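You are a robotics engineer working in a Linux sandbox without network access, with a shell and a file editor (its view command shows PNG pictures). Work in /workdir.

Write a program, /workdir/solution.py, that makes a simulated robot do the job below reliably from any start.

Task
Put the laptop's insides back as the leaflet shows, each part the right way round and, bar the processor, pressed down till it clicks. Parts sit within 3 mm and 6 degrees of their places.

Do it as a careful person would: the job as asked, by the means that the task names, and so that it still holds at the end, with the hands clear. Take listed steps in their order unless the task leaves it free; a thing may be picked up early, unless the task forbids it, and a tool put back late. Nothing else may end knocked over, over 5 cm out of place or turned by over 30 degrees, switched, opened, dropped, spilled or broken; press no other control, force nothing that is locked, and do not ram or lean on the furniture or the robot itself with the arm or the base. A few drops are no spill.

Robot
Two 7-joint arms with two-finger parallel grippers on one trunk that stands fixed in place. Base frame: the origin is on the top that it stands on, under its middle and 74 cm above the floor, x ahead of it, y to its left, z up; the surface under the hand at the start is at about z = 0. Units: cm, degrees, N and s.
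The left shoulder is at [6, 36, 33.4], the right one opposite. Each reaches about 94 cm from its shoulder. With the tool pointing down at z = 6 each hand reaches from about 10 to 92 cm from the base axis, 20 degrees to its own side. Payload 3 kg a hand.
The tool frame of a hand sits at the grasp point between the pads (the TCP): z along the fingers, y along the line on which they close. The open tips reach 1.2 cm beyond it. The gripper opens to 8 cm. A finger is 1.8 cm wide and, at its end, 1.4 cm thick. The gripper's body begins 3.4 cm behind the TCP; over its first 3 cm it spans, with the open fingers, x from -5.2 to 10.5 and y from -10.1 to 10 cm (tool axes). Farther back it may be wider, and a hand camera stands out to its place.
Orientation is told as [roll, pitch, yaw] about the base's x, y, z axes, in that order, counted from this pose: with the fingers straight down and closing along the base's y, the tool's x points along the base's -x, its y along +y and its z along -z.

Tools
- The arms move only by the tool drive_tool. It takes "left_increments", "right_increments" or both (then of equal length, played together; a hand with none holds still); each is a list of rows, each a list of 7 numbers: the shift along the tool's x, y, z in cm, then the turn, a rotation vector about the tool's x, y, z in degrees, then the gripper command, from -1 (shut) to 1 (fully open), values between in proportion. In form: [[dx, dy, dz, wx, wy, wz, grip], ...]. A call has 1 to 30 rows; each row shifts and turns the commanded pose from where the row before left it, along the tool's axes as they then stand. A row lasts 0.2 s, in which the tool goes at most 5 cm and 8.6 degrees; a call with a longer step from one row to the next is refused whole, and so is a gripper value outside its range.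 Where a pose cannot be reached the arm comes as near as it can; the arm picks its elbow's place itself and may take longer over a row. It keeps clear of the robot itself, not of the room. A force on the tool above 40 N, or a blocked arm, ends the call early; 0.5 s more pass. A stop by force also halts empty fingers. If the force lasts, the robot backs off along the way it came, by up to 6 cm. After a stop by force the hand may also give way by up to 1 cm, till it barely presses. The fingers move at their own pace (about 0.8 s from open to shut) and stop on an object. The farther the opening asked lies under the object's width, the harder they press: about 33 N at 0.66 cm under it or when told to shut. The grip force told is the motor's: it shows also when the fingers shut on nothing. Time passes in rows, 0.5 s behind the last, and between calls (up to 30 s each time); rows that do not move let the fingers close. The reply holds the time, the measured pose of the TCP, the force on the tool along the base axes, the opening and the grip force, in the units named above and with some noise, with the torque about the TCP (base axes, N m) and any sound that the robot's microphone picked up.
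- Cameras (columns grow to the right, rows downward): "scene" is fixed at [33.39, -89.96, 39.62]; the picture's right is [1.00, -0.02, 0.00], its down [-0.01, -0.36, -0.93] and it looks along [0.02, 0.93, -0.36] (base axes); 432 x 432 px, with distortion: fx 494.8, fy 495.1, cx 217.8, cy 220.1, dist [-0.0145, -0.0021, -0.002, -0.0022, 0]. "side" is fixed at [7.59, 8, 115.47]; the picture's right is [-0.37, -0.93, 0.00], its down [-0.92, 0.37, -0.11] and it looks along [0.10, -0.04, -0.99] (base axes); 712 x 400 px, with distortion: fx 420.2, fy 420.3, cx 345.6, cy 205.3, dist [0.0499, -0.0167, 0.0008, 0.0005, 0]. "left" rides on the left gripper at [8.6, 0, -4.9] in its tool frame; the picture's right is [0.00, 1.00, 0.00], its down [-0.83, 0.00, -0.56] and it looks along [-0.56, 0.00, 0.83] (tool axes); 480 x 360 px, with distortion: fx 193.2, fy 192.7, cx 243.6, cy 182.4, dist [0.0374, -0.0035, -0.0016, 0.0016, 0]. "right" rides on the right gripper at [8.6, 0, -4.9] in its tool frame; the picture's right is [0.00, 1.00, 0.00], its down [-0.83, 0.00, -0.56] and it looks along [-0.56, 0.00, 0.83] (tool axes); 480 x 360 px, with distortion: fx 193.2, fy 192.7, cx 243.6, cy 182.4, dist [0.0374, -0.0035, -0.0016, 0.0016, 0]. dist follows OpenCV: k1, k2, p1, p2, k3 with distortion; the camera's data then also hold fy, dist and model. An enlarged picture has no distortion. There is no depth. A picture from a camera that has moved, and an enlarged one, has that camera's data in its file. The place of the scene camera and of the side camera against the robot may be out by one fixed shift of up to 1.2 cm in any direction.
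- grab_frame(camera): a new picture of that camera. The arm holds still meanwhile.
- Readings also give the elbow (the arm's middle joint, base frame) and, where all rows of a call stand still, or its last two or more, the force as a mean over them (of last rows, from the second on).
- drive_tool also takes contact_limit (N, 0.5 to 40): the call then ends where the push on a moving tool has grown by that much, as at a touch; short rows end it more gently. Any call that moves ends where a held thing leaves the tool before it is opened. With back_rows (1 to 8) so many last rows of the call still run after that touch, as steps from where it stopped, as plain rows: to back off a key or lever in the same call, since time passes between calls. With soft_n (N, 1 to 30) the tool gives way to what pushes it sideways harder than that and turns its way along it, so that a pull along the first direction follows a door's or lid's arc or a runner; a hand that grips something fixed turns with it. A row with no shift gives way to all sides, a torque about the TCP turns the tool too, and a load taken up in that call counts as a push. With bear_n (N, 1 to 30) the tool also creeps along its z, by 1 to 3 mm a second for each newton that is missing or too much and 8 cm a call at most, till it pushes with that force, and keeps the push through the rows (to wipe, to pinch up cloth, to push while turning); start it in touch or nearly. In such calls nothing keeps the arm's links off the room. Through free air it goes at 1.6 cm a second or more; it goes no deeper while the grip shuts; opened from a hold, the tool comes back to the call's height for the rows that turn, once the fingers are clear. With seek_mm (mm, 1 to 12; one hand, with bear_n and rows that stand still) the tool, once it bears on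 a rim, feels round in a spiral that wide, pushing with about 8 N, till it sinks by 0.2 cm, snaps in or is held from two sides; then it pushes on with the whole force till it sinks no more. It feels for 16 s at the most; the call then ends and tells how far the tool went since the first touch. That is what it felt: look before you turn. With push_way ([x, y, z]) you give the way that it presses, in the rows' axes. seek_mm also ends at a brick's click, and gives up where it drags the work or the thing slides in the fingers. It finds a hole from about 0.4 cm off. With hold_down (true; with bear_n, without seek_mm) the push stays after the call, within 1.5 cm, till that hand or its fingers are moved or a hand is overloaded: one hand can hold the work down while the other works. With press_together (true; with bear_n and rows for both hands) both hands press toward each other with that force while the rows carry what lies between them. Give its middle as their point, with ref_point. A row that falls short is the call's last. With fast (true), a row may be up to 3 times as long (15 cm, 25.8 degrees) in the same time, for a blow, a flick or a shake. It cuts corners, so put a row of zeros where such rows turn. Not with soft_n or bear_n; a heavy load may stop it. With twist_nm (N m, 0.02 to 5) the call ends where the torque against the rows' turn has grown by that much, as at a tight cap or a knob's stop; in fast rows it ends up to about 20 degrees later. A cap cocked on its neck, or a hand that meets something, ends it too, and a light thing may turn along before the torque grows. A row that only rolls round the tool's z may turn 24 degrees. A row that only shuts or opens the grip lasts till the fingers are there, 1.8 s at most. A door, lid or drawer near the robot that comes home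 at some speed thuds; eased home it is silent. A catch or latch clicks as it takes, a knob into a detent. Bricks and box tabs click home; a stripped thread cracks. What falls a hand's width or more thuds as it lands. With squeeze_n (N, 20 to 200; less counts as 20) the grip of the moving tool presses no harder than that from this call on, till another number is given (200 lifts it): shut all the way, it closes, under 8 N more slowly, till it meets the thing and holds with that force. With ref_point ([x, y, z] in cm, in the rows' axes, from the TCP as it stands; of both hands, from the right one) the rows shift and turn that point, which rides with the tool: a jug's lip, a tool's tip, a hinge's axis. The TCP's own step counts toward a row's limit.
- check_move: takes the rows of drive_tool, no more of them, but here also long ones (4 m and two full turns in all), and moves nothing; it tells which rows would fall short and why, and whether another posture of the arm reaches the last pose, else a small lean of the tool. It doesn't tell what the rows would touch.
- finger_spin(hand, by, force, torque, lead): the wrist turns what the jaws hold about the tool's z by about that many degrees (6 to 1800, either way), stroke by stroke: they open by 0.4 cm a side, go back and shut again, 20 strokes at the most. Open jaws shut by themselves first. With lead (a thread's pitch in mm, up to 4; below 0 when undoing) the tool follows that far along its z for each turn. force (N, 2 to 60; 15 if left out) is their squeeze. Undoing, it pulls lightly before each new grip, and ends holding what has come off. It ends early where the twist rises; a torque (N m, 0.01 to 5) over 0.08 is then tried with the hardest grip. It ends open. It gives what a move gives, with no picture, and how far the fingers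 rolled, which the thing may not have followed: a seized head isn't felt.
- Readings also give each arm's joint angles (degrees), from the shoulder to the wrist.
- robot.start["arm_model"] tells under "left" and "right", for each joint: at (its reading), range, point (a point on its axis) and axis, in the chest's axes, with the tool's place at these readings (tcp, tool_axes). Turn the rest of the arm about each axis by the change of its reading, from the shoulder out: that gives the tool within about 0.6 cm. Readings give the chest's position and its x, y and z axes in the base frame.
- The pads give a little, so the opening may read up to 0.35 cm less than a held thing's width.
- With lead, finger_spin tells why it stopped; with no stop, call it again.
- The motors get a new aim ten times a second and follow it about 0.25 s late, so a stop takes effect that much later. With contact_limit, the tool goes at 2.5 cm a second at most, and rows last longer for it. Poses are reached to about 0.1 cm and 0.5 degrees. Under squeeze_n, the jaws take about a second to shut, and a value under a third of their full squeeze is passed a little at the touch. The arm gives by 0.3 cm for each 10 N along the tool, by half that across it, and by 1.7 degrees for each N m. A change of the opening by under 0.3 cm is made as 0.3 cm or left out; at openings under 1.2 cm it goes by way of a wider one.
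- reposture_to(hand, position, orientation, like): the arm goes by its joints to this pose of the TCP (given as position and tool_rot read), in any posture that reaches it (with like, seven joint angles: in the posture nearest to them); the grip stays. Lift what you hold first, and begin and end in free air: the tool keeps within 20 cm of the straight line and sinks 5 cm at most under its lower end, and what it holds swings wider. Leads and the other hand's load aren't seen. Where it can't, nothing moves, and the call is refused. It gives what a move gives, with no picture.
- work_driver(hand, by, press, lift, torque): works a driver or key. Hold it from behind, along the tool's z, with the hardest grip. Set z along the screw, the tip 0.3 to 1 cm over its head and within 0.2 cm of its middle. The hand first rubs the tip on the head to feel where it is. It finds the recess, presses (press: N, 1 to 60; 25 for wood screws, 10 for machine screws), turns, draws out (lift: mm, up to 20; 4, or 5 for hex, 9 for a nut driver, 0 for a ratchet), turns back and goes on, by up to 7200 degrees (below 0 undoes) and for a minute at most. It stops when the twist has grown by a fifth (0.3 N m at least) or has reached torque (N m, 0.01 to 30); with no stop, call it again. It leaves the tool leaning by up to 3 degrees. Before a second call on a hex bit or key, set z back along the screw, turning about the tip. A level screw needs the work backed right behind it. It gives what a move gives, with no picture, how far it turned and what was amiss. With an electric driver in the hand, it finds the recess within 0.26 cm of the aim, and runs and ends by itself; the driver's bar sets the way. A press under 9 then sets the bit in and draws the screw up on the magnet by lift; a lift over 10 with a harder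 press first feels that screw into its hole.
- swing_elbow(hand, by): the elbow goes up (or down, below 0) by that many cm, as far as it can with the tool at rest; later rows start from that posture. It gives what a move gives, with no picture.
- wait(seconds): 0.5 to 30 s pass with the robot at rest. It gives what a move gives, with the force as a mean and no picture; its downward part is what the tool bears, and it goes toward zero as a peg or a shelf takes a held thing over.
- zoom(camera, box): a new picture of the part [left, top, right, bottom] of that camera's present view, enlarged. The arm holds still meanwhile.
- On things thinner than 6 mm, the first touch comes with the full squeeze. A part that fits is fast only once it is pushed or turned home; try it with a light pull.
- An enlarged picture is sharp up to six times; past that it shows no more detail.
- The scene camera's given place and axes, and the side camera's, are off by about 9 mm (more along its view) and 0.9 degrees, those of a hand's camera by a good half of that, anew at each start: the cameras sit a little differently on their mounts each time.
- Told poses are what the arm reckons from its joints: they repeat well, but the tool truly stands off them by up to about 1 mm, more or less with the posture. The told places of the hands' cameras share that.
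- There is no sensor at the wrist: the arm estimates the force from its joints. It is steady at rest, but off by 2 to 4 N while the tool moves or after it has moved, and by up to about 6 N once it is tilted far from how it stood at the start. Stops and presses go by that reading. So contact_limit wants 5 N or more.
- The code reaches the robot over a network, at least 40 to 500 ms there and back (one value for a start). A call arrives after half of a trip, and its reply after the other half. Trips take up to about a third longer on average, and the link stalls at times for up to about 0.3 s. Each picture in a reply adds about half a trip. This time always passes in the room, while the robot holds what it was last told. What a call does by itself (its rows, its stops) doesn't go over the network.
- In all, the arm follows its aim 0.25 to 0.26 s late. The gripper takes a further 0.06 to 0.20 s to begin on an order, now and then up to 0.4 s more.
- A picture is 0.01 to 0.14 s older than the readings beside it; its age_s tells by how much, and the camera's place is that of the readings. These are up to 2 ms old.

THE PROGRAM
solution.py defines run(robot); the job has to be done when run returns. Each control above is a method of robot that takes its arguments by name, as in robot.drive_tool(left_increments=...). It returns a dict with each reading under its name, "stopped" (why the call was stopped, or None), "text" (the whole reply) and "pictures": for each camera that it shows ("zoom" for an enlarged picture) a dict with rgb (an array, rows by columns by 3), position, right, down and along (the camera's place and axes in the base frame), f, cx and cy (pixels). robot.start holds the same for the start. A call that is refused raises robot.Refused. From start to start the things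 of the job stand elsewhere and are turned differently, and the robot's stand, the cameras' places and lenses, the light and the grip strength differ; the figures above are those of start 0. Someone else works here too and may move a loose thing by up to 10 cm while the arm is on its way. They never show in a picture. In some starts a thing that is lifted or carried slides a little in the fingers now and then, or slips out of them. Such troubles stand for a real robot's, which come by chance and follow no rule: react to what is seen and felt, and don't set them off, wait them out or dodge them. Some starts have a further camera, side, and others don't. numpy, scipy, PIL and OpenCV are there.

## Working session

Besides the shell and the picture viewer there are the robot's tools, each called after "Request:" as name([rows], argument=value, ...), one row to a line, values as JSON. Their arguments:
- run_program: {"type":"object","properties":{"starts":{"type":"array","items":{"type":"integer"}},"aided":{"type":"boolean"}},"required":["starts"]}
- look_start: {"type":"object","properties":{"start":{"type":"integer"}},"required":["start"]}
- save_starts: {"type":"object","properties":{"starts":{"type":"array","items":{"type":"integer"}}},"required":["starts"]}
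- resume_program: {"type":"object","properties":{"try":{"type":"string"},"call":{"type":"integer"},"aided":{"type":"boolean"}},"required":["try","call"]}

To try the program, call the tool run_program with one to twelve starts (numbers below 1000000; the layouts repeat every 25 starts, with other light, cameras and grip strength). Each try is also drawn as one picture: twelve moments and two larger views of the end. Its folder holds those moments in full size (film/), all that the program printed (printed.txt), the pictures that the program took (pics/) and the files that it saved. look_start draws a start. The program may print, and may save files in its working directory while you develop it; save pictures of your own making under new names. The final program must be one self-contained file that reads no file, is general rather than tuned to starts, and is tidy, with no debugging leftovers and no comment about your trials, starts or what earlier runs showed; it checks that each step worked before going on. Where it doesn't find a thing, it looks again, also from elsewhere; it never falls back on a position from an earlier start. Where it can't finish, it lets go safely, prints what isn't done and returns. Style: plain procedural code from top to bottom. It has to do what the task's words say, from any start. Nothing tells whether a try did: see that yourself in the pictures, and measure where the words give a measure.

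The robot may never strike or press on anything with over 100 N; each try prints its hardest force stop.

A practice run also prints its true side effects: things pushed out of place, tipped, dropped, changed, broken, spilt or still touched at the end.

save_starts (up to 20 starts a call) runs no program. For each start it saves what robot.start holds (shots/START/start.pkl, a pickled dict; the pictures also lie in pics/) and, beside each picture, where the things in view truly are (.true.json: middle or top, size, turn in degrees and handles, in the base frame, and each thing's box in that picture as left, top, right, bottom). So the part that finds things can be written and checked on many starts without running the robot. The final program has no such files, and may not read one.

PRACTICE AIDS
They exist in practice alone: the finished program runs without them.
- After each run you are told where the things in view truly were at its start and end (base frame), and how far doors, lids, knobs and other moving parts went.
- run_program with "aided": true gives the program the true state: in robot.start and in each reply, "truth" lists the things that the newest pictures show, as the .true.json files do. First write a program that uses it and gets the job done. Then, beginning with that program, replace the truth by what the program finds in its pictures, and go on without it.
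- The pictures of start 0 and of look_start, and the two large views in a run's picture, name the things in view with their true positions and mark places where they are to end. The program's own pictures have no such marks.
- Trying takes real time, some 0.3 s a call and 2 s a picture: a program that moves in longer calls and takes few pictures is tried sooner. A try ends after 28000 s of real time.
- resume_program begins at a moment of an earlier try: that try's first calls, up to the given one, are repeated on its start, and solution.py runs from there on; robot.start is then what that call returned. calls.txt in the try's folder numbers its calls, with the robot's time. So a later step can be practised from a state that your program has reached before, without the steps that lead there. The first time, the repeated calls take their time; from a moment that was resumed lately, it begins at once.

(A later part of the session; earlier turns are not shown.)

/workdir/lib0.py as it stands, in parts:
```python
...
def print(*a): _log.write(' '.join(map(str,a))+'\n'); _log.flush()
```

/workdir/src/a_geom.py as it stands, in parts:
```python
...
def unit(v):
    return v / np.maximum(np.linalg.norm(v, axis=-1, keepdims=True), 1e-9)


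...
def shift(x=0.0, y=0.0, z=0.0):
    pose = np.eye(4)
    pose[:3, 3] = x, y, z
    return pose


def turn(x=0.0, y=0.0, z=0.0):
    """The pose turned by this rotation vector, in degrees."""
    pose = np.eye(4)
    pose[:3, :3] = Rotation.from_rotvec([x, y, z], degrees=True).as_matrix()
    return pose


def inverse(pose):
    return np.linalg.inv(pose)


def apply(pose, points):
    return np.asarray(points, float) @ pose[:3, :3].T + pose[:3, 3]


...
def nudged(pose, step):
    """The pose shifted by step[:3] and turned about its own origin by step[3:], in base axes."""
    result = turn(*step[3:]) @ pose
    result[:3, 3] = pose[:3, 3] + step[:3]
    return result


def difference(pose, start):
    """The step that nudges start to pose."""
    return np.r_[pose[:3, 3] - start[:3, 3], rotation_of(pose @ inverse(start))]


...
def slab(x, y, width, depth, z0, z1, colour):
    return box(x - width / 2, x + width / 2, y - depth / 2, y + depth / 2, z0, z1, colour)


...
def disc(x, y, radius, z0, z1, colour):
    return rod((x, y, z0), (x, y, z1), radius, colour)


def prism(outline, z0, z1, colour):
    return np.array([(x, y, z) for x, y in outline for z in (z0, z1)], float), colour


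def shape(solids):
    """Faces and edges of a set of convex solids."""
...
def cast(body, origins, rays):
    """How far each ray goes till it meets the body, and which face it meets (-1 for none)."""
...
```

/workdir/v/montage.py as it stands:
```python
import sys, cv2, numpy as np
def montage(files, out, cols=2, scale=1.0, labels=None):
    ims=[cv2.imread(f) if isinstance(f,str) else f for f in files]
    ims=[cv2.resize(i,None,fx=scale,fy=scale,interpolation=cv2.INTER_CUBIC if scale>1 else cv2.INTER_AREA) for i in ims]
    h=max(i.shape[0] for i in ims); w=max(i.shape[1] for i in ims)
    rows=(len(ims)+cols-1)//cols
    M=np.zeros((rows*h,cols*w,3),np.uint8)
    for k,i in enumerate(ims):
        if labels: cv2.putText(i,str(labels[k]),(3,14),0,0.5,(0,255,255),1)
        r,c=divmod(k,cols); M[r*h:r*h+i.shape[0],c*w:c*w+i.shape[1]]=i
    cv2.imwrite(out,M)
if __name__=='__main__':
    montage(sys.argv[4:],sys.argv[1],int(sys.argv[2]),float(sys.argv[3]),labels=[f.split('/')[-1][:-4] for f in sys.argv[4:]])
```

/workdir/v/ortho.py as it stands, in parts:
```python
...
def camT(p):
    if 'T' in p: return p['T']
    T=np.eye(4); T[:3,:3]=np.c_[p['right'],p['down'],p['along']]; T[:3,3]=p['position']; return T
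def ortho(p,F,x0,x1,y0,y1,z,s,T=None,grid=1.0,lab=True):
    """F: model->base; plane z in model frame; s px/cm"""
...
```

View /workdir/pics/m1.png

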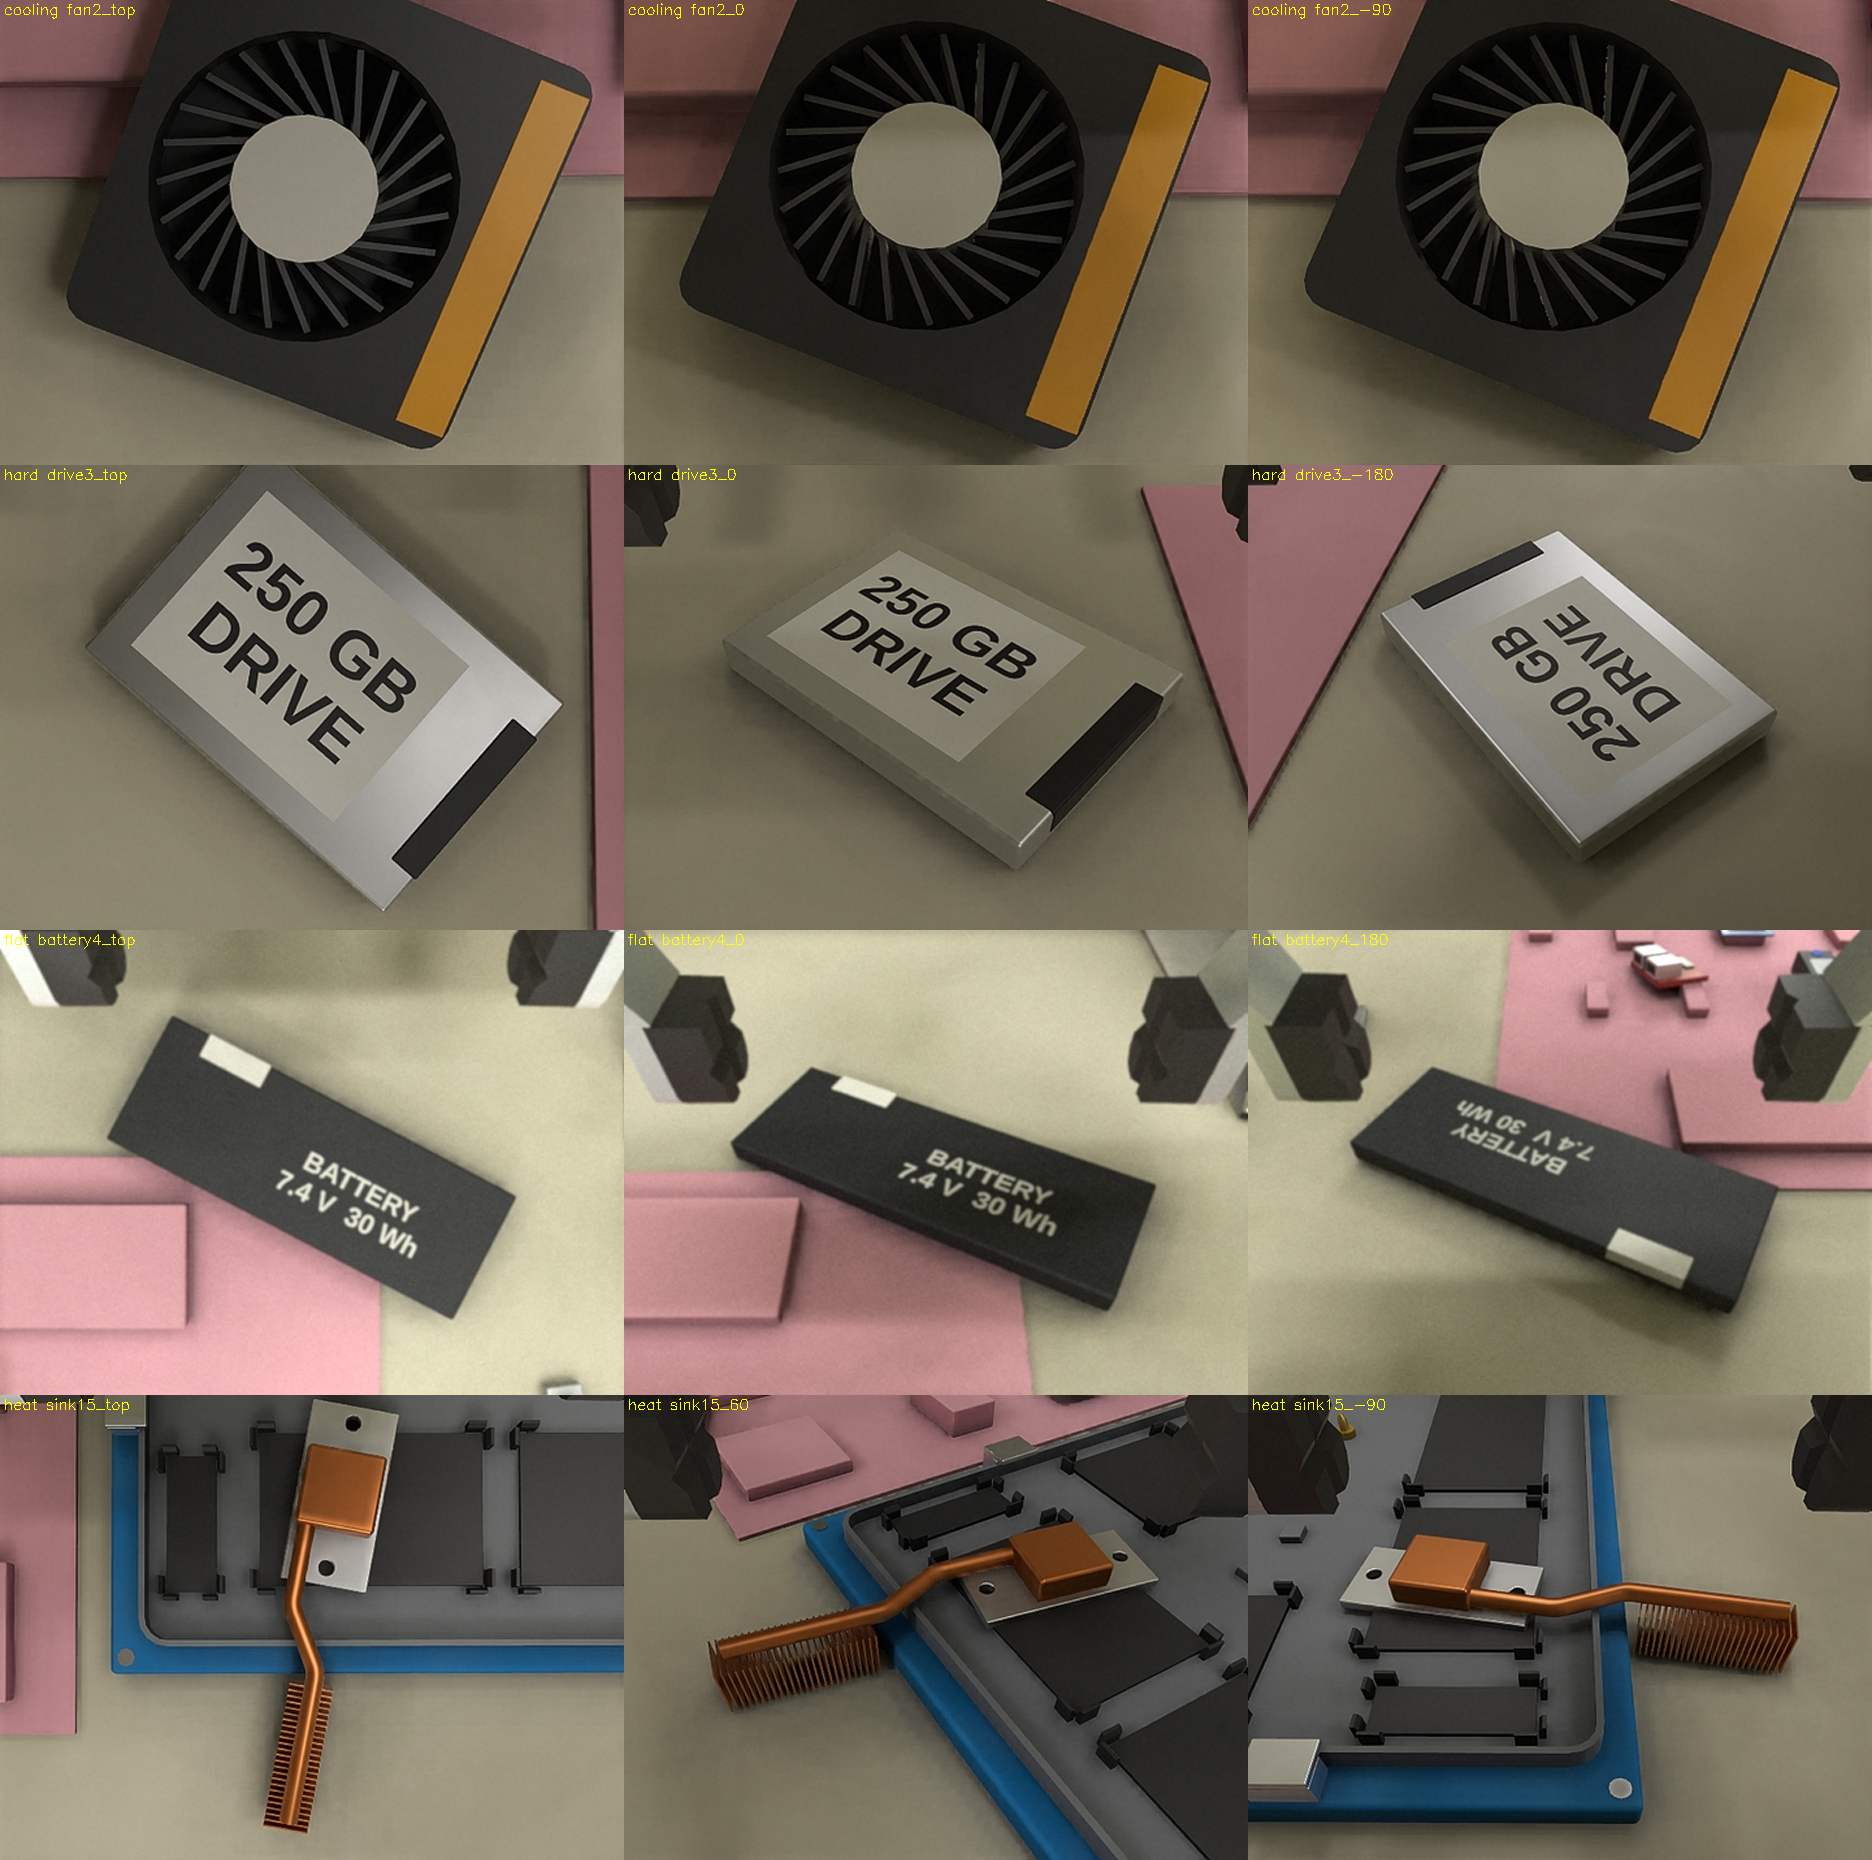

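View /workdir/pics/m2.png

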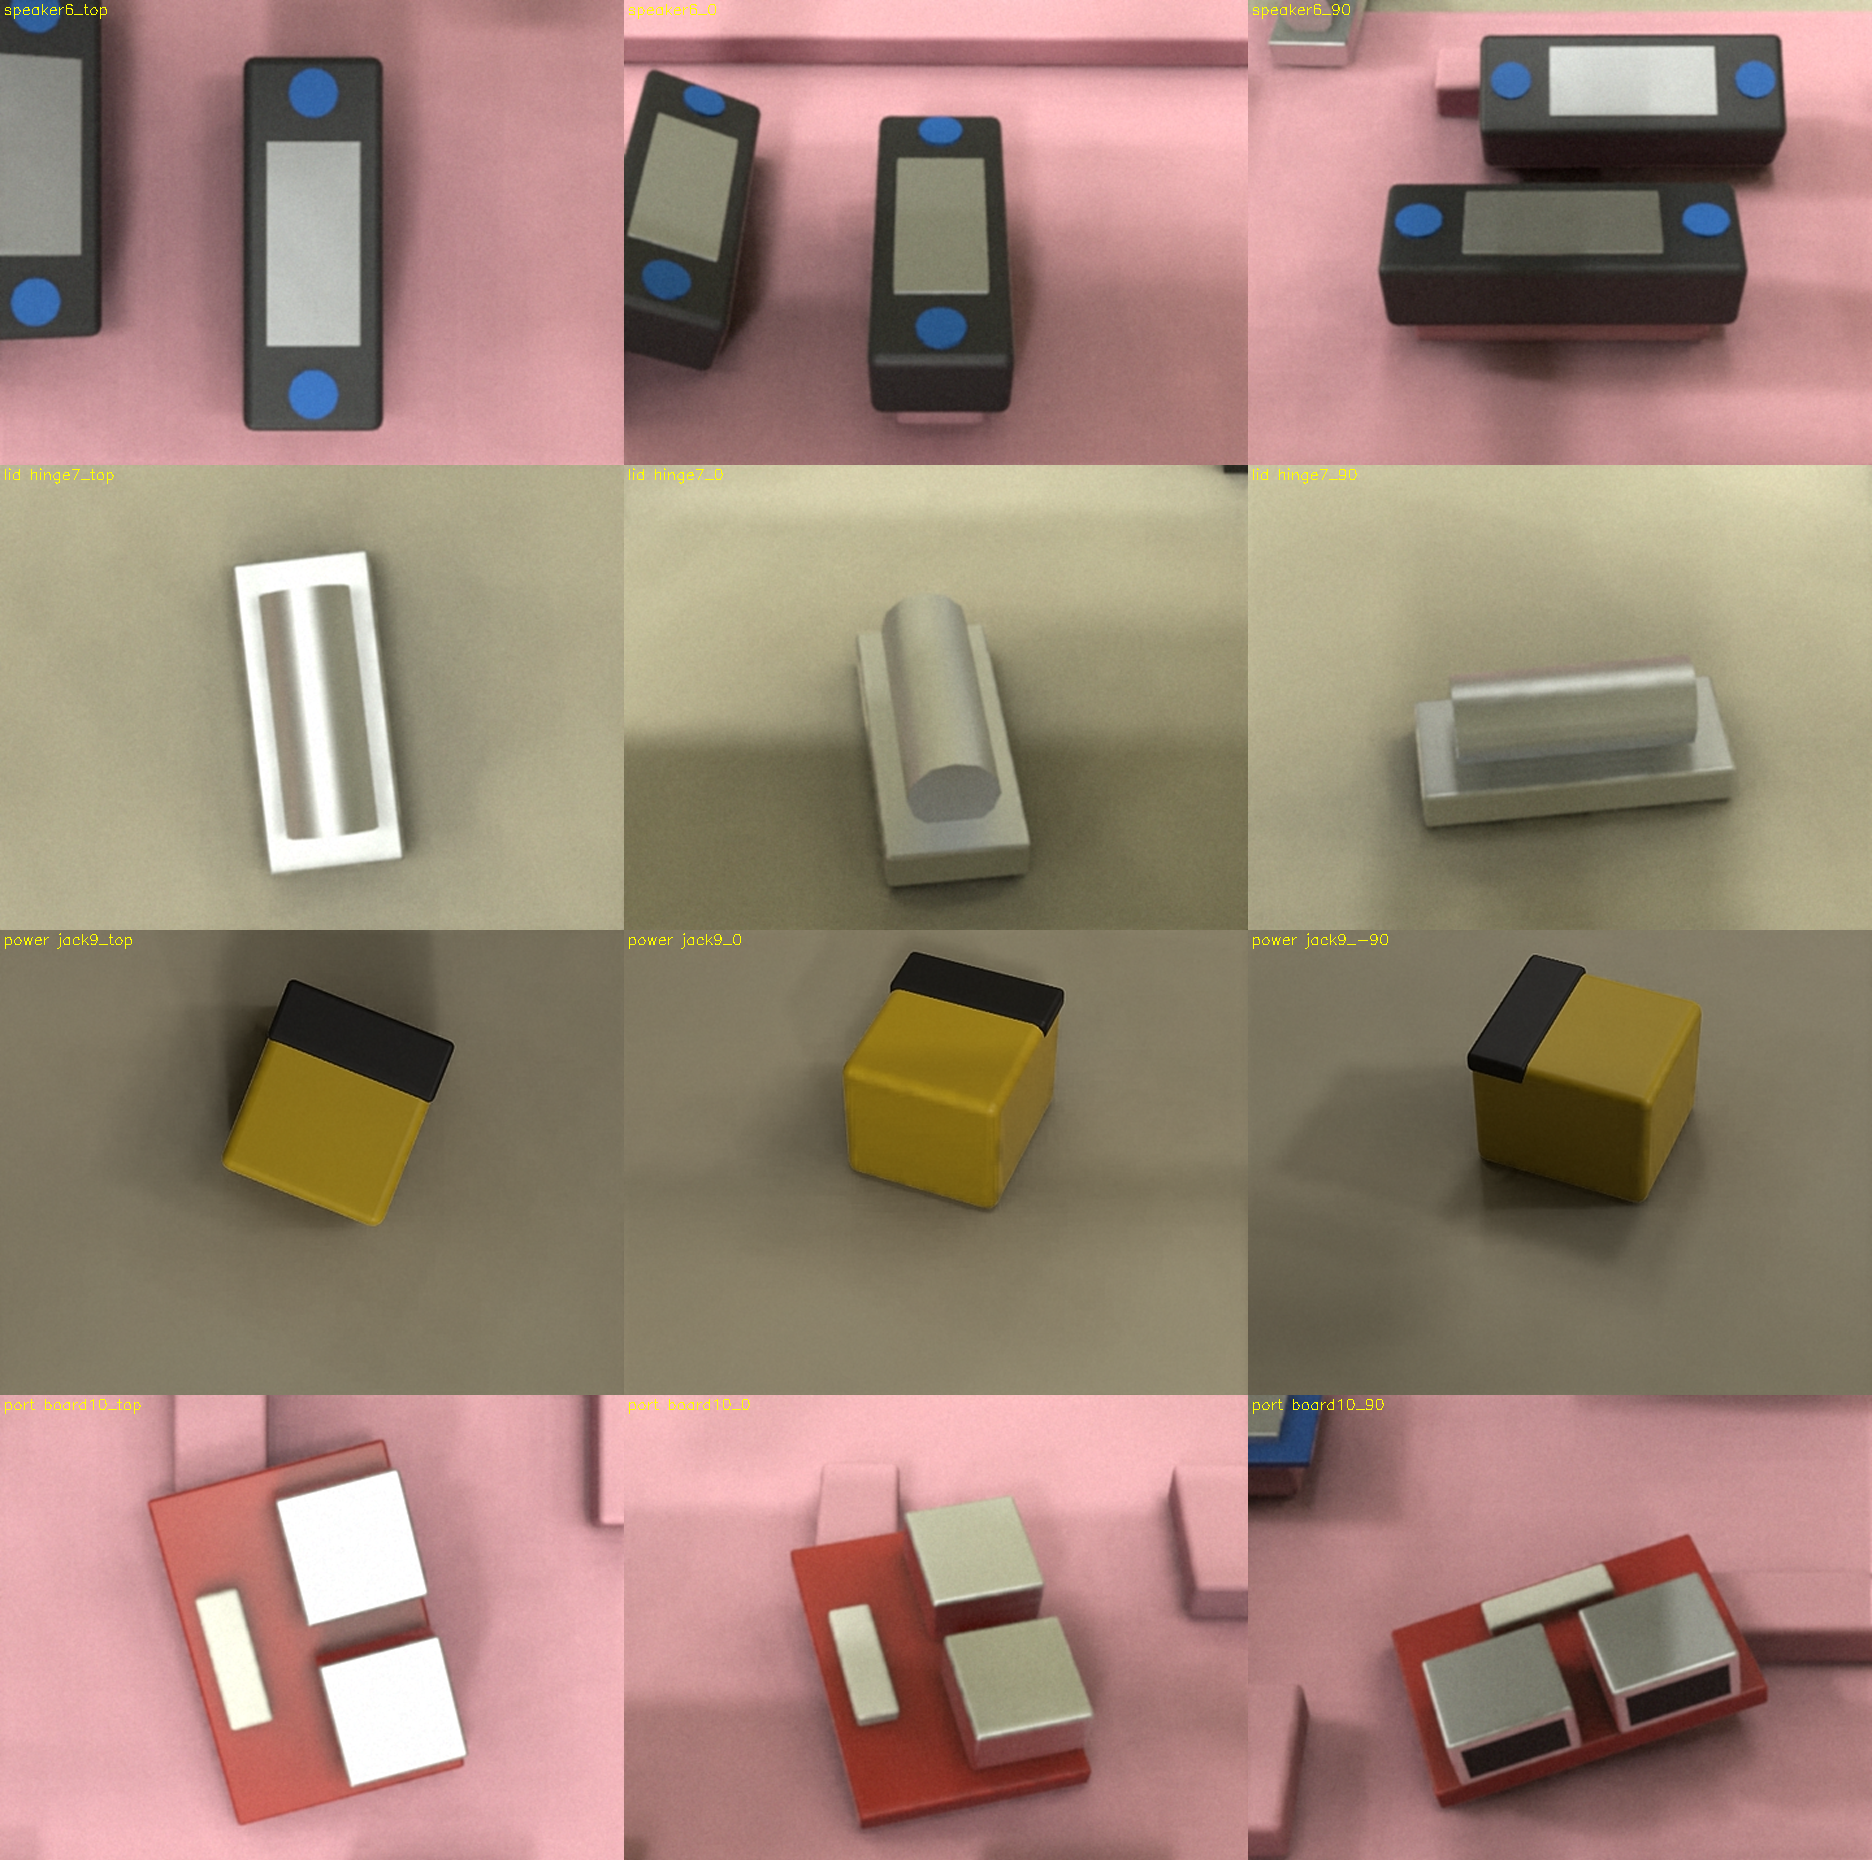

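View /workdir/pics/m3.png

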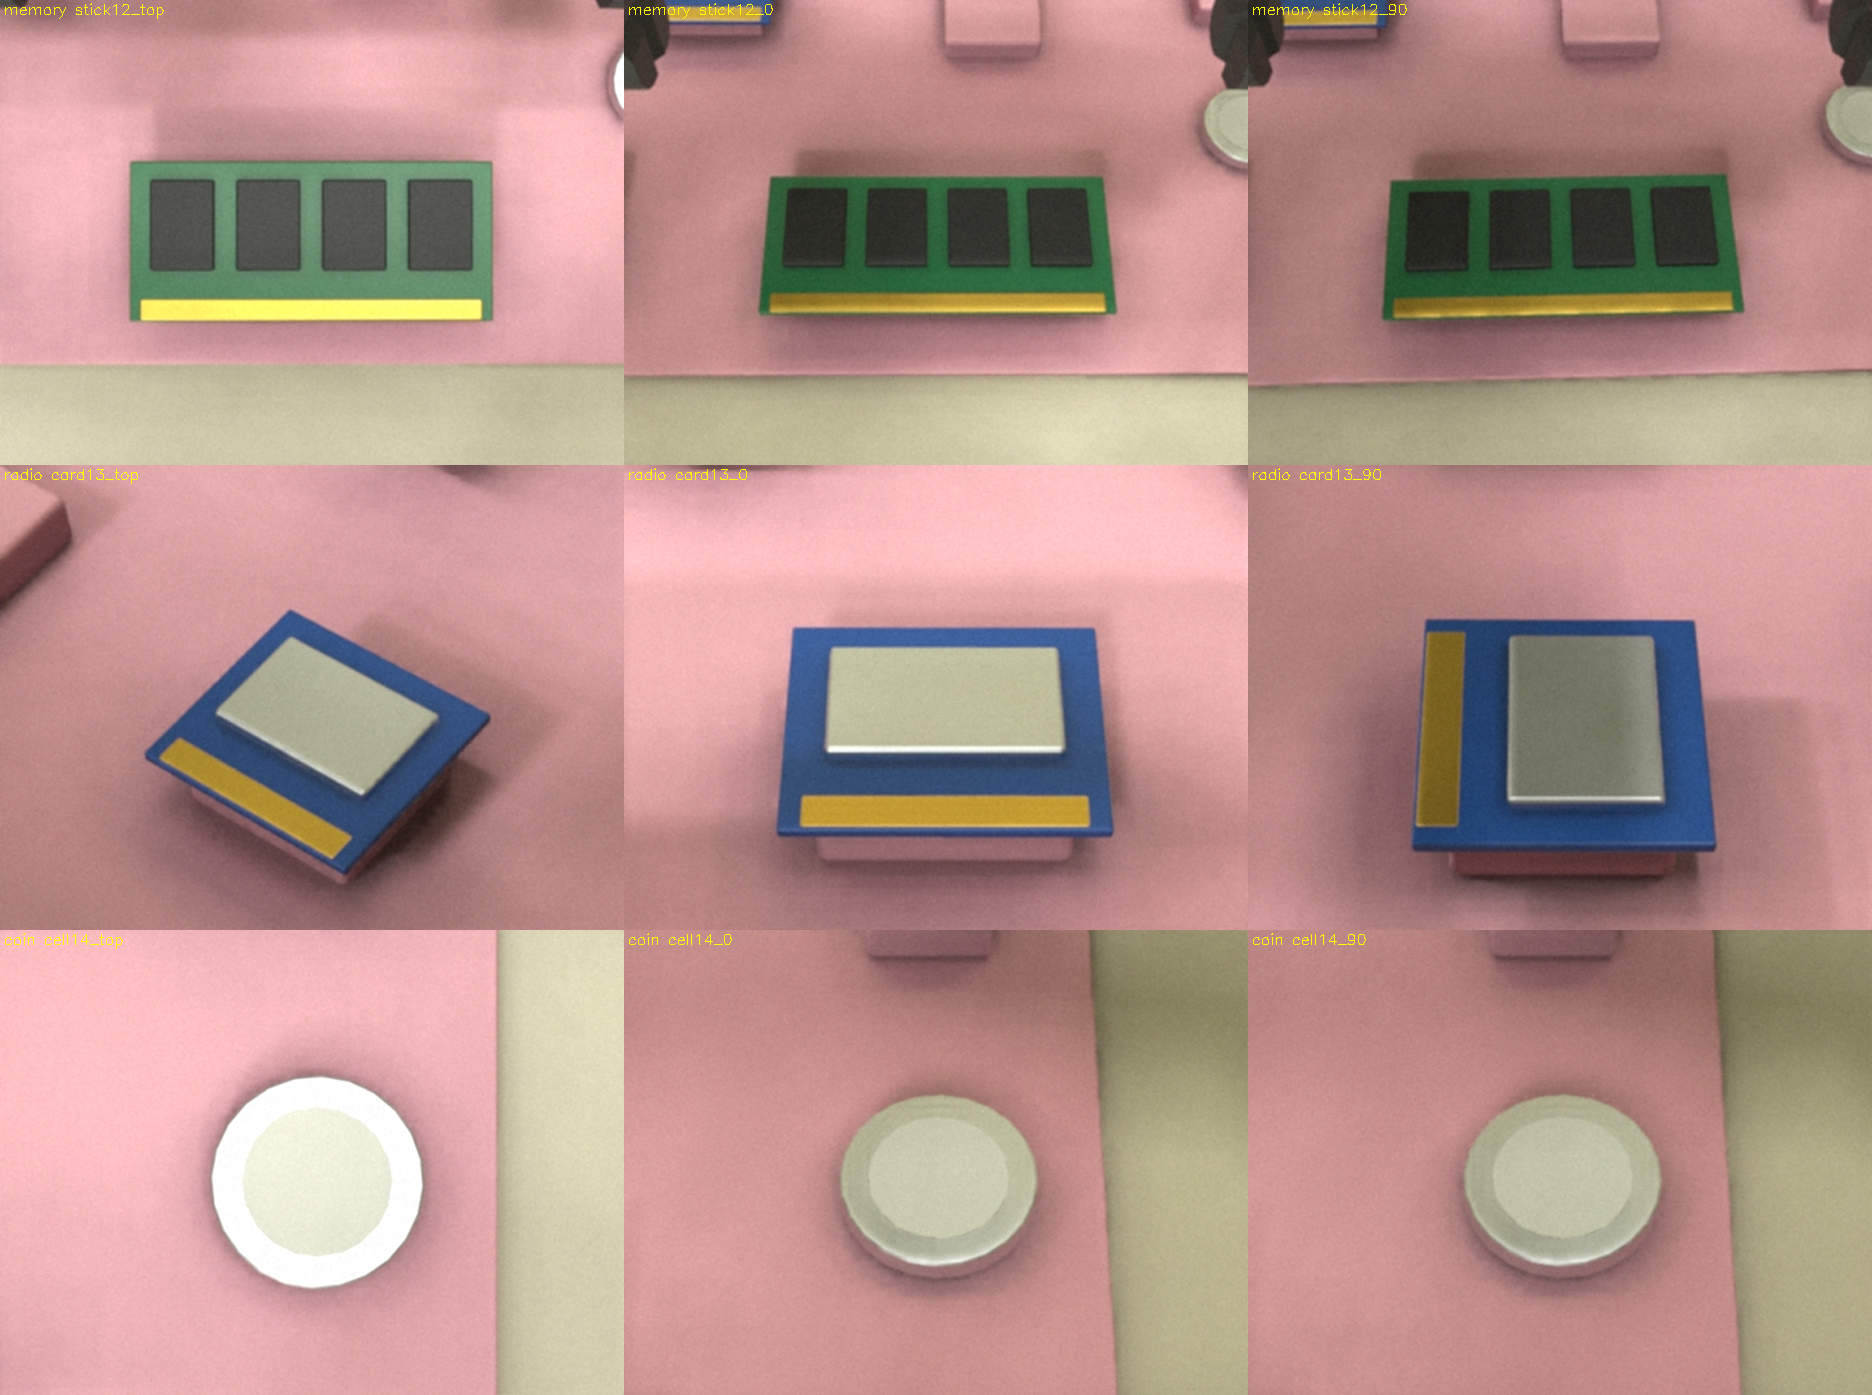

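```bash
cd /workdir; cat > src/c_fit.py <<'E'
# ---------------------------------------------------------------- fitting shapes to pictures

MOUNT = {"left": np.eye(4), "right": np.eye(4)}  # how each hand camera sits, against its told place
WHITE_BALANCE = {"left": np.ones(3), "right": np.ones(3)}


def view_of(picture, hand):
    told = np.eye(4)
    axes = np.array([picture["right"], picture["down"], picture["along"]], float).T
    told[:3, :3] = Rotation.from_matrix(axes).as_matrix()
    told[:3, 3] = picture["position"]
    return Record(rgb=np.float32(picture["rgb"]), told=told, hand=hand, f=picture["f"],
                  centre=np.array([picture["cx"], picture["cy"]]), blurred={}, hiding=[])


def camera_of(view):
    return view.told @ MOUNT[view.hand]


def project(view, points):
    local = apply(inverse(camera_of(view)), points)
    return view.centre + view.f * local[..., :2] / np.maximum(local[..., 2:], 0.1)


def in_picture(view, pixels, margin=2):
    return np.all((pixels > margin) & (pixels < np.array(view.rgb.shape[1::-1]) - 1 - margin), axis=-1)


def colours_at(view, pixels, blur):
    blur = round(max(blur, 0.7) * 2) / 2
    if blur not in view.blurred:
        view.blurred[blur] = cv2.GaussianBlur(view.rgb, (0, 0), blur)
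    found = cv2.remap(view.blurred[blur], np.float32(pixels), None, cv2.INTER_LINEAR, borderMode=cv2.BORDER_REPLICATE)
    return found * np.float32(WHITE_BALANCE[view.hand])


def likeness(seen, colour):
    """0 to 1: whether a face of this colour can look so, allowing for shade and sheen."""
    light, own_light = seen.mean(-1, keepdims=True), colour.mean(-1, keepdims=True)
    hue, own_hue = (seen - light) / (light + 25), (colour - own_light) / (own_light + 25)
    depth = np.clip(dot(hue, own_hue) / (dot(own_hue, own_hue) + 1e-4), 0.4, 1.35)
    shiny = np.all(colour == STEEL, axis=-1)
    hue_off = np.linalg.norm(hue - depth[..., None] * own_hue, axis=-1)
    hue_off = np.maximum(hue_off - np.where(shiny, 0.16, 0.05 + 0.1 * np.linalg.norm(own_hue, axis=-1)), 0) / 0.08
    light_off = np.abs(np.log((light + 20) / (own_light + 20))[..., 0] + 0.1)
    light_off = np.maximum(light_off - np.where(shiny, 0.7, 0.4), 0) / 0.2
    return np.nan_to_num(np.exp(-0.5 * (hue_off ** 2 + light_off ** 2)), nan=1.0)


def unhidden(view, points):
    """Which points the camera sees past the things that are known to stand in its way."""
    eye = camera_of(view)[:3, 3]
    free = in_picture(view, project(view, points))
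    for body, pose in view.hiding:
        if free.any():
            origin = apply(inverse(pose), eye)
            free[free] = cast(body, origin, apply(inverse(pose), points[free]) - origin)[0] > 0.995
    return free


def outline(body, eye, spacing, sidestep):
    """Points on the edges that show from the eye, with the colours on either side."""
    facing = body.planes[:, :3] @ eye + body.planes[:, 3] > 0
    a, b = body.sides.T
    sharp = dot(body.planes[a, :3], body.planes[b, :3]) < 0.65
    shown = np.where(sharp, facing[a] | facing[b], facing[a] != facing[b]) & np.isfinite(body.colours[a, 0])
    span = body.ends[:, 1] - body.ends[:, 0]
    length = np.linalg.norm(span, axis=1)
    count = np.where(shown, np.ceil(np.sqrt(length * np.minimum(length, 3.0)) / spacing), 0).astype(int)
    edge = np.repeat(np.arange(len(count)), count)
    share = (np.arange(len(edge)) - (np.cumsum(count) - count)[edge] + 0.5) / count[edge]
    points = body.ends[edge, 0] + share[:, None] * span[edge]
    across = unit(np.cross(points - eye, span[edge]))
    faces = np.stack([cast(body, eye, points + side * sidestep * across - eye)[1] for side in (-1, 1)], 1)
    own = np.where(sharp[edge, None], (faces == a[edge, None]) | (faces == b[edge, None]),
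                   (faces >= 0) & (body.owner[faces] == body.owner[a[edge], None]))
    colours = np.where(faces[..., None] >= 0, body.colours[faces], np.nan)
    normals = body.planes[faces, :3]
    contrast = np.linalg.norm(colours[:, 0] - colours[:, 1], axis=1) / 70
    contrast += 0.3 * np.linalg.norm(normals[:, 0] - normals[:, 1], axis=1)
    weight = np.clip(np.nan_to_num(contrast, nan=1.0), 0, 1) * np.minimum(length[edge] / spacing, 1)
    keep = own.any(1) & (weight > 0.05) & ~np.any((faces >= 0) & np.isnan(colours[..., 0]), axis=1)
    return Record(points=points[keep], across=across[keep], along=unit(span[edge])[keep], edge=edge[keep],
                  colours=colours[keep], weight=weight[keep])


STEPS = np.arange(-15, 16)


def edge_matches(body, pose, view, reach):
    """For points on the body's edges: the steps in colour that lie across them, within reach."""
    camera = camera_of(view)
    eye = apply(inverse(pose), camera[:3, 3])
    pixel = np.linalg.norm(eye) / view.f
    spacing = np.linalg.norm(body.high - body.low) ** 0.5 * (0.06 + 0.12 * reach)
    edges = outline(body, eye, spacing, max(1.2 * pixel, reach / 12))
    points = apply(pose, edges.points)
    seen = unhidden(view, points)
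    if seen.sum() < 3:
        return None
    points, colours, weight = points[seen], edges.colours[seen], edges.weight[seen]
    pixels = project(view, points)
    along = unit(project(view, points + 0.01 * edges.along[seen] @ pose[:3, :3].T) - pixels)
    normal = along[:, ::-1] * [1, -1]
    normal *= np.sign(dot(normal, project(view, points + 0.01 * edges.across[seen] @ pose[:3, :3].T) - pixels))[:, None]
    local = apply(inverse(camera), points)
    scale = view.f / local[:, 2]
    stride = max(reach / 12 / pixel, 0.7)
    line = pixels[:, None] + stride * STEPS[:, None] * normal[:, None]
    taps = [colours_at(view, line + k * 1.5 * max(stride, 1.2) * along[:, None], 0.6 * stride) for k in (-1, 0, 1)]
    profile = sum(taps) / 3
    level = np.log(profile + 25)
    rise = level[:, 2:] - level[:, :-2]
    size = np.linalg.norm(rise, axis=-1)
    slant = np.linalg.norm(np.log(taps[2] + 25) - np.log(taps[0] + 25), axis=-1)[:, 3:-3] * stride / max(stride, 1.2)
    before, peak, after = size[:, 1:-3], size[:, 2:-2], size[:, 3:-1]
    offset = STEPS[3:-3] + 0.5 * np.clip((before - after) / np.minimum(before + after - 2 * peak, -1e-6), -1, 1)
    strength = (peak > before) * (peak >= after) * peak ** 2 / (peak ** 2 + 0.06 ** 2 + 2 * slant ** 2)
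    strength *= 0.75 + 0.25 * peak / (peak + 0.2)
    strength *= 0.25 + 0.75 * likeness(profile[:, :-6], colours[:, :1]) * likeness(profile[:, 6:], colours[:, 1:])
    expected = np.log(colours[:, 1] + 25) - np.log(colours[:, 0] + 25)
    sure = (np.linalg.norm(expected, axis=1) > 0.45) & ~np.all(colours == STEEL, axis=2).any(1)
    strength[sure[:, None] & (dot(rise[:, 2:-2], expected[:, None]) < 0)] *= 0.15
    strength *= in_picture(view, line[:, 3:-3])
    pull = np.c_[normal, -dot(normal, local[:, :2]) / local[:, 2]]
    base_pull = pull @ camera[:3, :3].T
    return Record(offset=offset * (stride / scale)[:, None], strength=strength, weight=weight, stride=stride / scale,
                  by_pose=np.c_[base_pull, np.radians(np.cross(points - pose[:3, 3], base_pull))],
                  by_mount=-np.c_[pull, np.radians(np.cross(local, pull))],
                  share=weight.sum() / edges.weight.sum(), edge=edges.edge[seen], pixels=pixels, normal=normal)


def all_matches(body, pose, views, reach):
    found = [match for match in (edge_matches(body, pose, view, reach) for view in views) if match]
    return found and Record(**{key: np.concatenate([np.atleast_1d(vars(match)[key]) for match in found])
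                               for key in vars(found[0])})


def best_step(match, slopes, stiffness, centre):
    """Random search for the step that brings most edge points onto steps in the picture."""
    table = np.maximum(match.strength, 0.7 * maximum_filter1d(match.strength, 3, axis=1))
    table = np.maximum(table, 0.3 * maximum_filter1d(match.strength, 5, axis=1)) * match.weight[:, None]
    table = np.pad(table, ((0, 0), (1, 1))).astype(np.float32)
    rate = np.float32(slopes / match.stride[:, None])
    middle = table.shape[1] // 2
    spread = np.linalg.inv(stiffness + (rate.T * match.weight) @ rate / match.weight.sum() / 9)
    best = np.zeros(slopes.shape[1])
    for count in (900, 400, 300):
        steps = np.r_[[best], RANDOM.multivariate_normal(best, spread, count)]
        index = np.clip(np.float32(steps) @ rate.T + middle + 0.5, 0, 2 * middle).astype(int)
        score = table[np.arange(len(table)), index].sum(1) / match.weight.sum()
        score -= 0.01 * dot((steps - centre) @ stiffness, steps - centre)
        top = steps[np.argsort(-score)[:25]]
        best, spread = top[0], 0.6 * np.cov(top.T) + 0.05 * spread
    return best


def polished_step(match, slopes, stiffness, centre, step):
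    """Robust least squares on the nearest steps in the picture."""
    for width in (2.0, 1.5, 1.5, 1.2, 1.2):
        miss = (match.offset - (slopes @ step)[:, None]) / (width * match.stride[:, None])
        claim = match.strength * np.exp(-0.5 * miss ** 2)
        nearest = np.arange(len(claim)), claim.argmax(1)
        weight = match.weight * claim[nearest] / (4 * match.stride) ** 2
        step = np.linalg.solve((slopes.T * weight) @ slopes + stiffness,
                               slopes.T @ (weight * match.offset[nearest]) + stiffness @ centre)
    return step


def fit(body, start, views, doubt, reaches=(0.6, 0.3, 0.15)):
    """The pose near start that suits the views. Doubt is how far off start may be: 3 shifts, 3 turns."""
    stiffness = np.diag(1 / np.square(doubt)) if np.ndim(doubt) == 1 else np.linalg.inv(doubt)
    pose = start
    for reach in reaches:
        match = all_matches(body, pose, views, reach)
        if not match:
            break
        centre = difference(start, pose)
        step = best_step(match, match.by_pose, stiffness, centre) if reach > 0.2 else np.zeros(6)
        pose = nudged(pose, polished_step(match, match.by_pose, stiffness, centre, step))
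    return pose


def edge_score(body, pose, views, slack=0.04):
    """0 to 1: how much of the body's outline the views show where the pose puts it."""
    match = all_matches(body, pose, views, 4 * slack)
    if not match or match.share.max() < 0.25:
        return 0.0
    claim = match.strength * np.exp(-0.5 * (match.offset / np.maximum(slack, match.stride)[:, None]) ** 2)
    return float(np.average(claim.max(1), weights=match.weight))


def calibrate_mount(hand, body, pose, views, reaches):
    """Fits the mount of a hand camera, together with the pose of a body seen from several sides."""
    stiffness = np.diag(1 / np.square([1, 1, 1, 2, 2, 2] * 2))
    for reach in reaches:
        match = all_matches(body, pose, views, reach)
        step = polished_step(match, np.c_[match.by_pose, match.by_mount], stiffness, np.zeros(12), np.zeros(12))
        pose = nudged(pose, step[:6])
        MOUNT[hand] = MOUNT[hand] @ shift(*step[6:9]) @ turn(*step[9:])
    return pose
E
cat > src/b_models.py <<'E'
# ---------------------------------------------------------------- the laptop

BLACK, PAD, GREY, WHITE, STEEL = (50, 50, 48), (70, 70, 68), (125, 128, 127), (215, 213, 195), (175, 175, 170)
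GREEN, TEAL, NAVY, BLUE, RED = (45, 115, 65), (25, 100, 125), (35, 80, 150), (20, 115, 180), (175, 55, 45)
GOLD, YELLOW, ORANGE, COPPER, CREAM = (215, 175, 60), (195, 160, 30), (215, 150, 45), (195, 115, 55), (200, 190, 155)


def rounded(width, depth, radius):
    return [(sx * (width / 2 - radius * (1 - np.cos(a))), sy * (depth / 2 - radius * (1 - np.sin(a))))
            for sx in (-1, 1) for sy in (-1, 1) for a in np.radians([0, 30, 60, 90])]


def seat(x, y, width, depth, floor, top, colour):
    """A raised pad with a pair of guides at each corner."""
    solids = [slab(x, y, width - 0.1, depth - 0.1, floor, top, colour)]
    for sx in (-1, 1):
        for sy in (-1, 1):
            along_x, along_y = min(0.7, 0.22 * width), min(0.7, 0.22 * depth)
            solids += [slab(x + sx * (width - along_x) / 2, y + sy * (depth / 2 + 0.17), along_x, 0.26, floor, top + 0.45, None),
                       slab(x + sx * (width / 2 + 0.17), y + sy * (depth - along_y) / 2, 0.26, along_y, floor, top + 0.45, None)]
    return solids


PROCESSOR = [slab(0, 0, 3.5, 3.5, 0, 0.25, GREEN), slab(0, 0, 1.6, 1.3, 0.25, 0.35, STEEL),
             prism([(-1.7, -1.7), (-0.7, -1.7), (-1.7, -0.7)], 0.25, 0.26, GOLD)]
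FAN = [prism(rounded(5.6, 5.6, 0.4), 0, 1.1, BLACK), box(-2.5, 2.5, 2.15, 2.75, 1.1, 1.11, ORANGE),
       disc(0, -0.1, 0.95, 1.1, 1.11, WHITE)]
DRIVE = [slab(0, 0, 7.8, 5.4, 0, 0.8, STEEL), box(-3.2, 1.8, -2, 2, 0.8, 0.81, WHITE),
         box(3.3, 3.91, -1.8, 1.8, 0.8, 0.81, BLACK)]
BATTERY = [slab(0, 0, 15, 5.4, 0, 0.9, BLACK), box(-5.8, -3.2, 1.7, 2.7, 0.9, 0.91, WHITE)]
SPEAKER = [slab(0, 0, 1.8, 4.8, 0, 1.1, BLACK), slab(0, 0, 1.2, 2.6, 1.1, 1.11, STEEL),
           disc(0, 1.93, 0.32, 1.1, 1.11, BLUE), disc(0, -1.93, 0.32, 1.1, 1.11, BLUE)]
HINGE = [slab(0, 0, 3.2, 1.4, 0, 0.4, STEEL), rod((-1.2, 0, 0.8), (1.2, 0, 0.8), 0.45, STEEL)]
JACK = [slab(0, 0, 1.6, 1.4, 0, 1.2, YELLOW), box(0.3, 0.82, -0.72, 0.72, 1.05, 1.22, BLACK)]
PORTS = [slab(0, 0, 2.8, 4.0, 0, 0.3, RED), box(0, 1.4, 0.25, 1.65, 0.3, 1.0, STEEL),
         box(0, 1.4, -1.65, -0.25, 0.3, 1.0, STEEL), box(-1.15, -0.65, -0.8, 0.8, 0.3, 0.55, WHITE)]
MEMORY = [slab(0, 0, 6.8, 3.0, 0, 0.3, GREEN), box(-3.2, 3.2, -1.49, -1.1, 0.3, 0.31, GOLD),
          *[slab(x, 0.3, 1.2, 1.7, 0.3, 0.4, BLACK) for x in (-2.4, -0.8, 0.8, 2.4)]]
RADIO = [slab(0, 0, 3.0, 2.7, 0, 0.3, NAVY), box(-1.3, 1.3, -1.33, -0.98, 0.3, 0.31, GOLD),
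         box(-1.1, 1.1, -0.5, 1.0, 0.3, 0.42, STEEL)]
COIN = [disc(0, 0, 1.0, 0, 0.32, STEEL), disc(0, 0, 0.7, 0.32, 0.33, WHITE)]
SINK = [slab(0, 0, 6.4, 3.0, 0, 0.15, STEEL), slab(0, 0, 2.6, 2.6, 0.15, 1.15, COPPER)]
BOARD = [slab(0, 0, 17, 10.5, 0, 0.16, TEAL), slab(-0.45, 1.25, 1.4, 3.0, 0.16, 1.2, STEEL),
         *seat(-4.9, 1.7, 3.5, 3.5, 0.16, 0.45, CREAM), *seat(4.6, 3.0, 6.8, 3.0, 0.16, 0.45, PAD),
         *seat(4.6, -2.65, 6.8, 3.0, 0.16, 0.45, PAD), *seat(-6.05, -3.5, 3.0, 2.7, 0.16, 0.45, PAD),
         *seat(-1.25, -3.6, 2.0, 2.0, 0.16, 0.45, PAD)]
CASE = [slab(0, 0, 34, 24, 0, 1.0, BLUE), prism(rounded(32, 22.4, 1.0), 1.0, 1.2, GREY),
        *[slab(0, side * 11.08, 30, 0.24, 1.2, 1.7, GREY) for side in (-1, 1)],
        *[slab(side * 15.88, 0, 0.24, 20.4, 1.2, 1.7, GREY) for side in (-1, 1)],
        *[disc(x, y, 0.3, 1.0, 1.02, STEEL) for x in (-16.5, 16.5) for y in (-11.5, 11.5)],
        *[slab(x, -2.5, 1.4, 1.8, 1.0, 1.9, STEEL) for x in (-16.4, 16.4)],
        *[disc(x, y, 0.42, 1.2, 1.6, GOLD) for x, y in ((-6.45, 9.52), (9.35, 5.03), (1.78, 0.32))],
        *seat(-12.55, 9.55, 3.2, 1.4, 1.2, 1.3, PAD), *seat(13.13, 9.55, 3.2, 1.4, 1.2, 1.3, PAD),
        *seat(-12.18, 2.2, 5.6, 5.6, 1.2, 1.3, PAD), *seat(14.58, 5.8, 1.6, 1.4, 1.2, 1.3, PAD),
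        *seat(13.98, 0.95, 2.8, 4.0, 1.2, 1.3, PAD), *seat(-14.27, -6.6, 1.8, 4.8, 1.2, 1.3, PAD),
        *seat(14.27, -6.6, 1.8, 4.8, 1.2, 1.3, PAD), *seat(-8.14, -6.07, 7.8, 5.4, 1.2, 1.3, PAD),
        *seat(4.45, -6.07, 15, 5.4, 1.2, 1.3, PAD)]
E
cat > v/dev.py <<'E'
import sys,pickle,time,glob,json
sys.path.insert(0,'/workdir/v')
import numpy as np, cv2
np.set_printoptions(precision=2,suppress=True,linewidth=170)
for f in sorted(glob.glob('/workdir/src/[a-w]_*.py')): exec(compile(open(f).read(),f,'exec'))
from montage import montage
import ortho as O
def overlay(body,pose,view,s=1.5,crop=None,flip=True):
    im=cv2.resize(np.uint8(view.rgb[:,:,::-1]),None,fx=s,fy=s,interpolation=cv2.INTER_CUBIC)
    eye=apply(inverse(pose),camera_of(view)[:3,3]); px=np.linalg.norm(eye)/view.f
    e=outline(body,eye,5*px/s,1.2*px); P=apply(pose,e.points); ok=unhidden(view,P)
    for u,v in (project(view,P[ok])+.5)*s-.5: cv2.circle(im,(int(round(u)),int(round(v))),1,(0,0,255),-1)
    return np.ascontiguousarray(im[::-1,::-1]) if flip else im
def orth(view,pose,x0,x1,y0,y1,z,s,grid=0.5):
    return O.ortho(dict(rgb=np.uint8(view.rgb),f=view.f,cx=view.centre[0],cy=view.centre[1]),pose,x0,x1,y0,y1,z,s,T=camera_of(view),grid=grid)[0]
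def face_offsets(body,pose,views,reach=0.25,thr=0.015):
    m=all_matches(body,pose,views,reach)
    a,b=body.sides[m.edge].T; t=unit(body.ends[m.edge,1]-body.ends[m.edge,0])
    A=np.linalg.inv(np.stack([body.planes[a,:3],body.planes[b,:3],t],1))
    pull=m.by_pose[:,:3]@pose[:3,:3]
    n=len(body.planes); J=np.zeros((len(a),n)); i=np.arange(len(a))
    J[i,a]+=dot(pull,A[:,:,0]); J[i,b]+=dot(pull,A[:,:,1])
    step=np.zeros(n)
    for w in (5,4,3,2,2,1.5,1.5,1.2):
        miss=(m.offset-(J@step)[:,None])/(w*m.stride[:,None]); c=m.strength*np.exp(-.5*miss**2); k=c.argmax(1)
        W=m.weight*c[i,k]/0.03**2; H=(J.T*W)@J+np.eye(n)/0.15**2
        step=np.linalg.solve(H,J.T@(W*m.offset[i,k]))
    sd=np.sqrt(np.diag(np.linalg.inv(H)))
    for s,(c,col) in enumerate(body.solids):
        if col is None: continue
        idx=np.where(body.owner==s)[0]; out=[]
        if len(idx)>8:
            ax=np.argmax(np.abs(body.planes[idx,:3]).max(0)*0+[(np.abs(body.planes[idx,k])<1e-4).sum() for k in range(3)])
            side=[j for j in idx if abs(body.planes[j,ax])<1e-4]; o=[k for k in range(3) if k!=ax]
            if side:
                B=np.c_[body.planes[side][:,o],np.ones(len(side))]/sd[side,None]
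                r=np.linalg.lstsq(B,step[side]/sd[side],rcond=None)[0]
                out.append('c%s=%s dr=%.2f'%(o,c.mean(0)[o]+r[:2],r[2]))
            idx=[j for j in idx if j not in side]
        for j in idx:
            k=np.abs(body.planes[j,:3]).argmax(); sg=body.planes[j,k]
            if abs(sg)>0.99 and sd[j]<0.04: out.append('%s%s%.2f%s'%('xyz'[k],'+' if sg>0 else '-',0,'') [:2]+'=%.2f'%((-body.planes[j,3]+step[j])*sg)+('(%+.2f)'%(step[j]*sg) if abs(step[j])>thr else ''))
        print(' ',s,c.mean(0).round(1),' '.join(sorted(out)))
E
cat > /tmp/t.py <<'E'
exec(open('/workdir/v/dev.py').read())
d=pickle.load(open('runs/005_start9/ex1.pkl','rb'))
V=[view_of(d[k],'right') for k in d if k.startswith(('case4','case3'))]
case=shape(CASE)
p0=shift(36.05,3.9,0)@turn(z=-90)
t=time.time();p=fit(case,p0,V,[.5,.5,.5,1,1,1],(1.0,0.6,0.3,0.15));print(time.time()-t,difference(p,p0),edge_score(case,p,V))
face_offsets(case,p,V)
montage([overlay(case,p,v,1.3) for v in V[::-1]],'pics/m1.png',3)
E
python3 /tmp/t.py
```

```text
0.5021393299102783 [-0.02  0.01 -0.25  0.19  0.01 -0.  ] 0.0Traceback (most recent call last):
  File "/tmp/t.py", line 7, in <module>
    face_offsets(case,p,V)
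    ~~~~~~~~~~~~^^^^^^^^^^
  File "<string>", line 42, in face_offsets
TypeError: not enough arguments for format string
```

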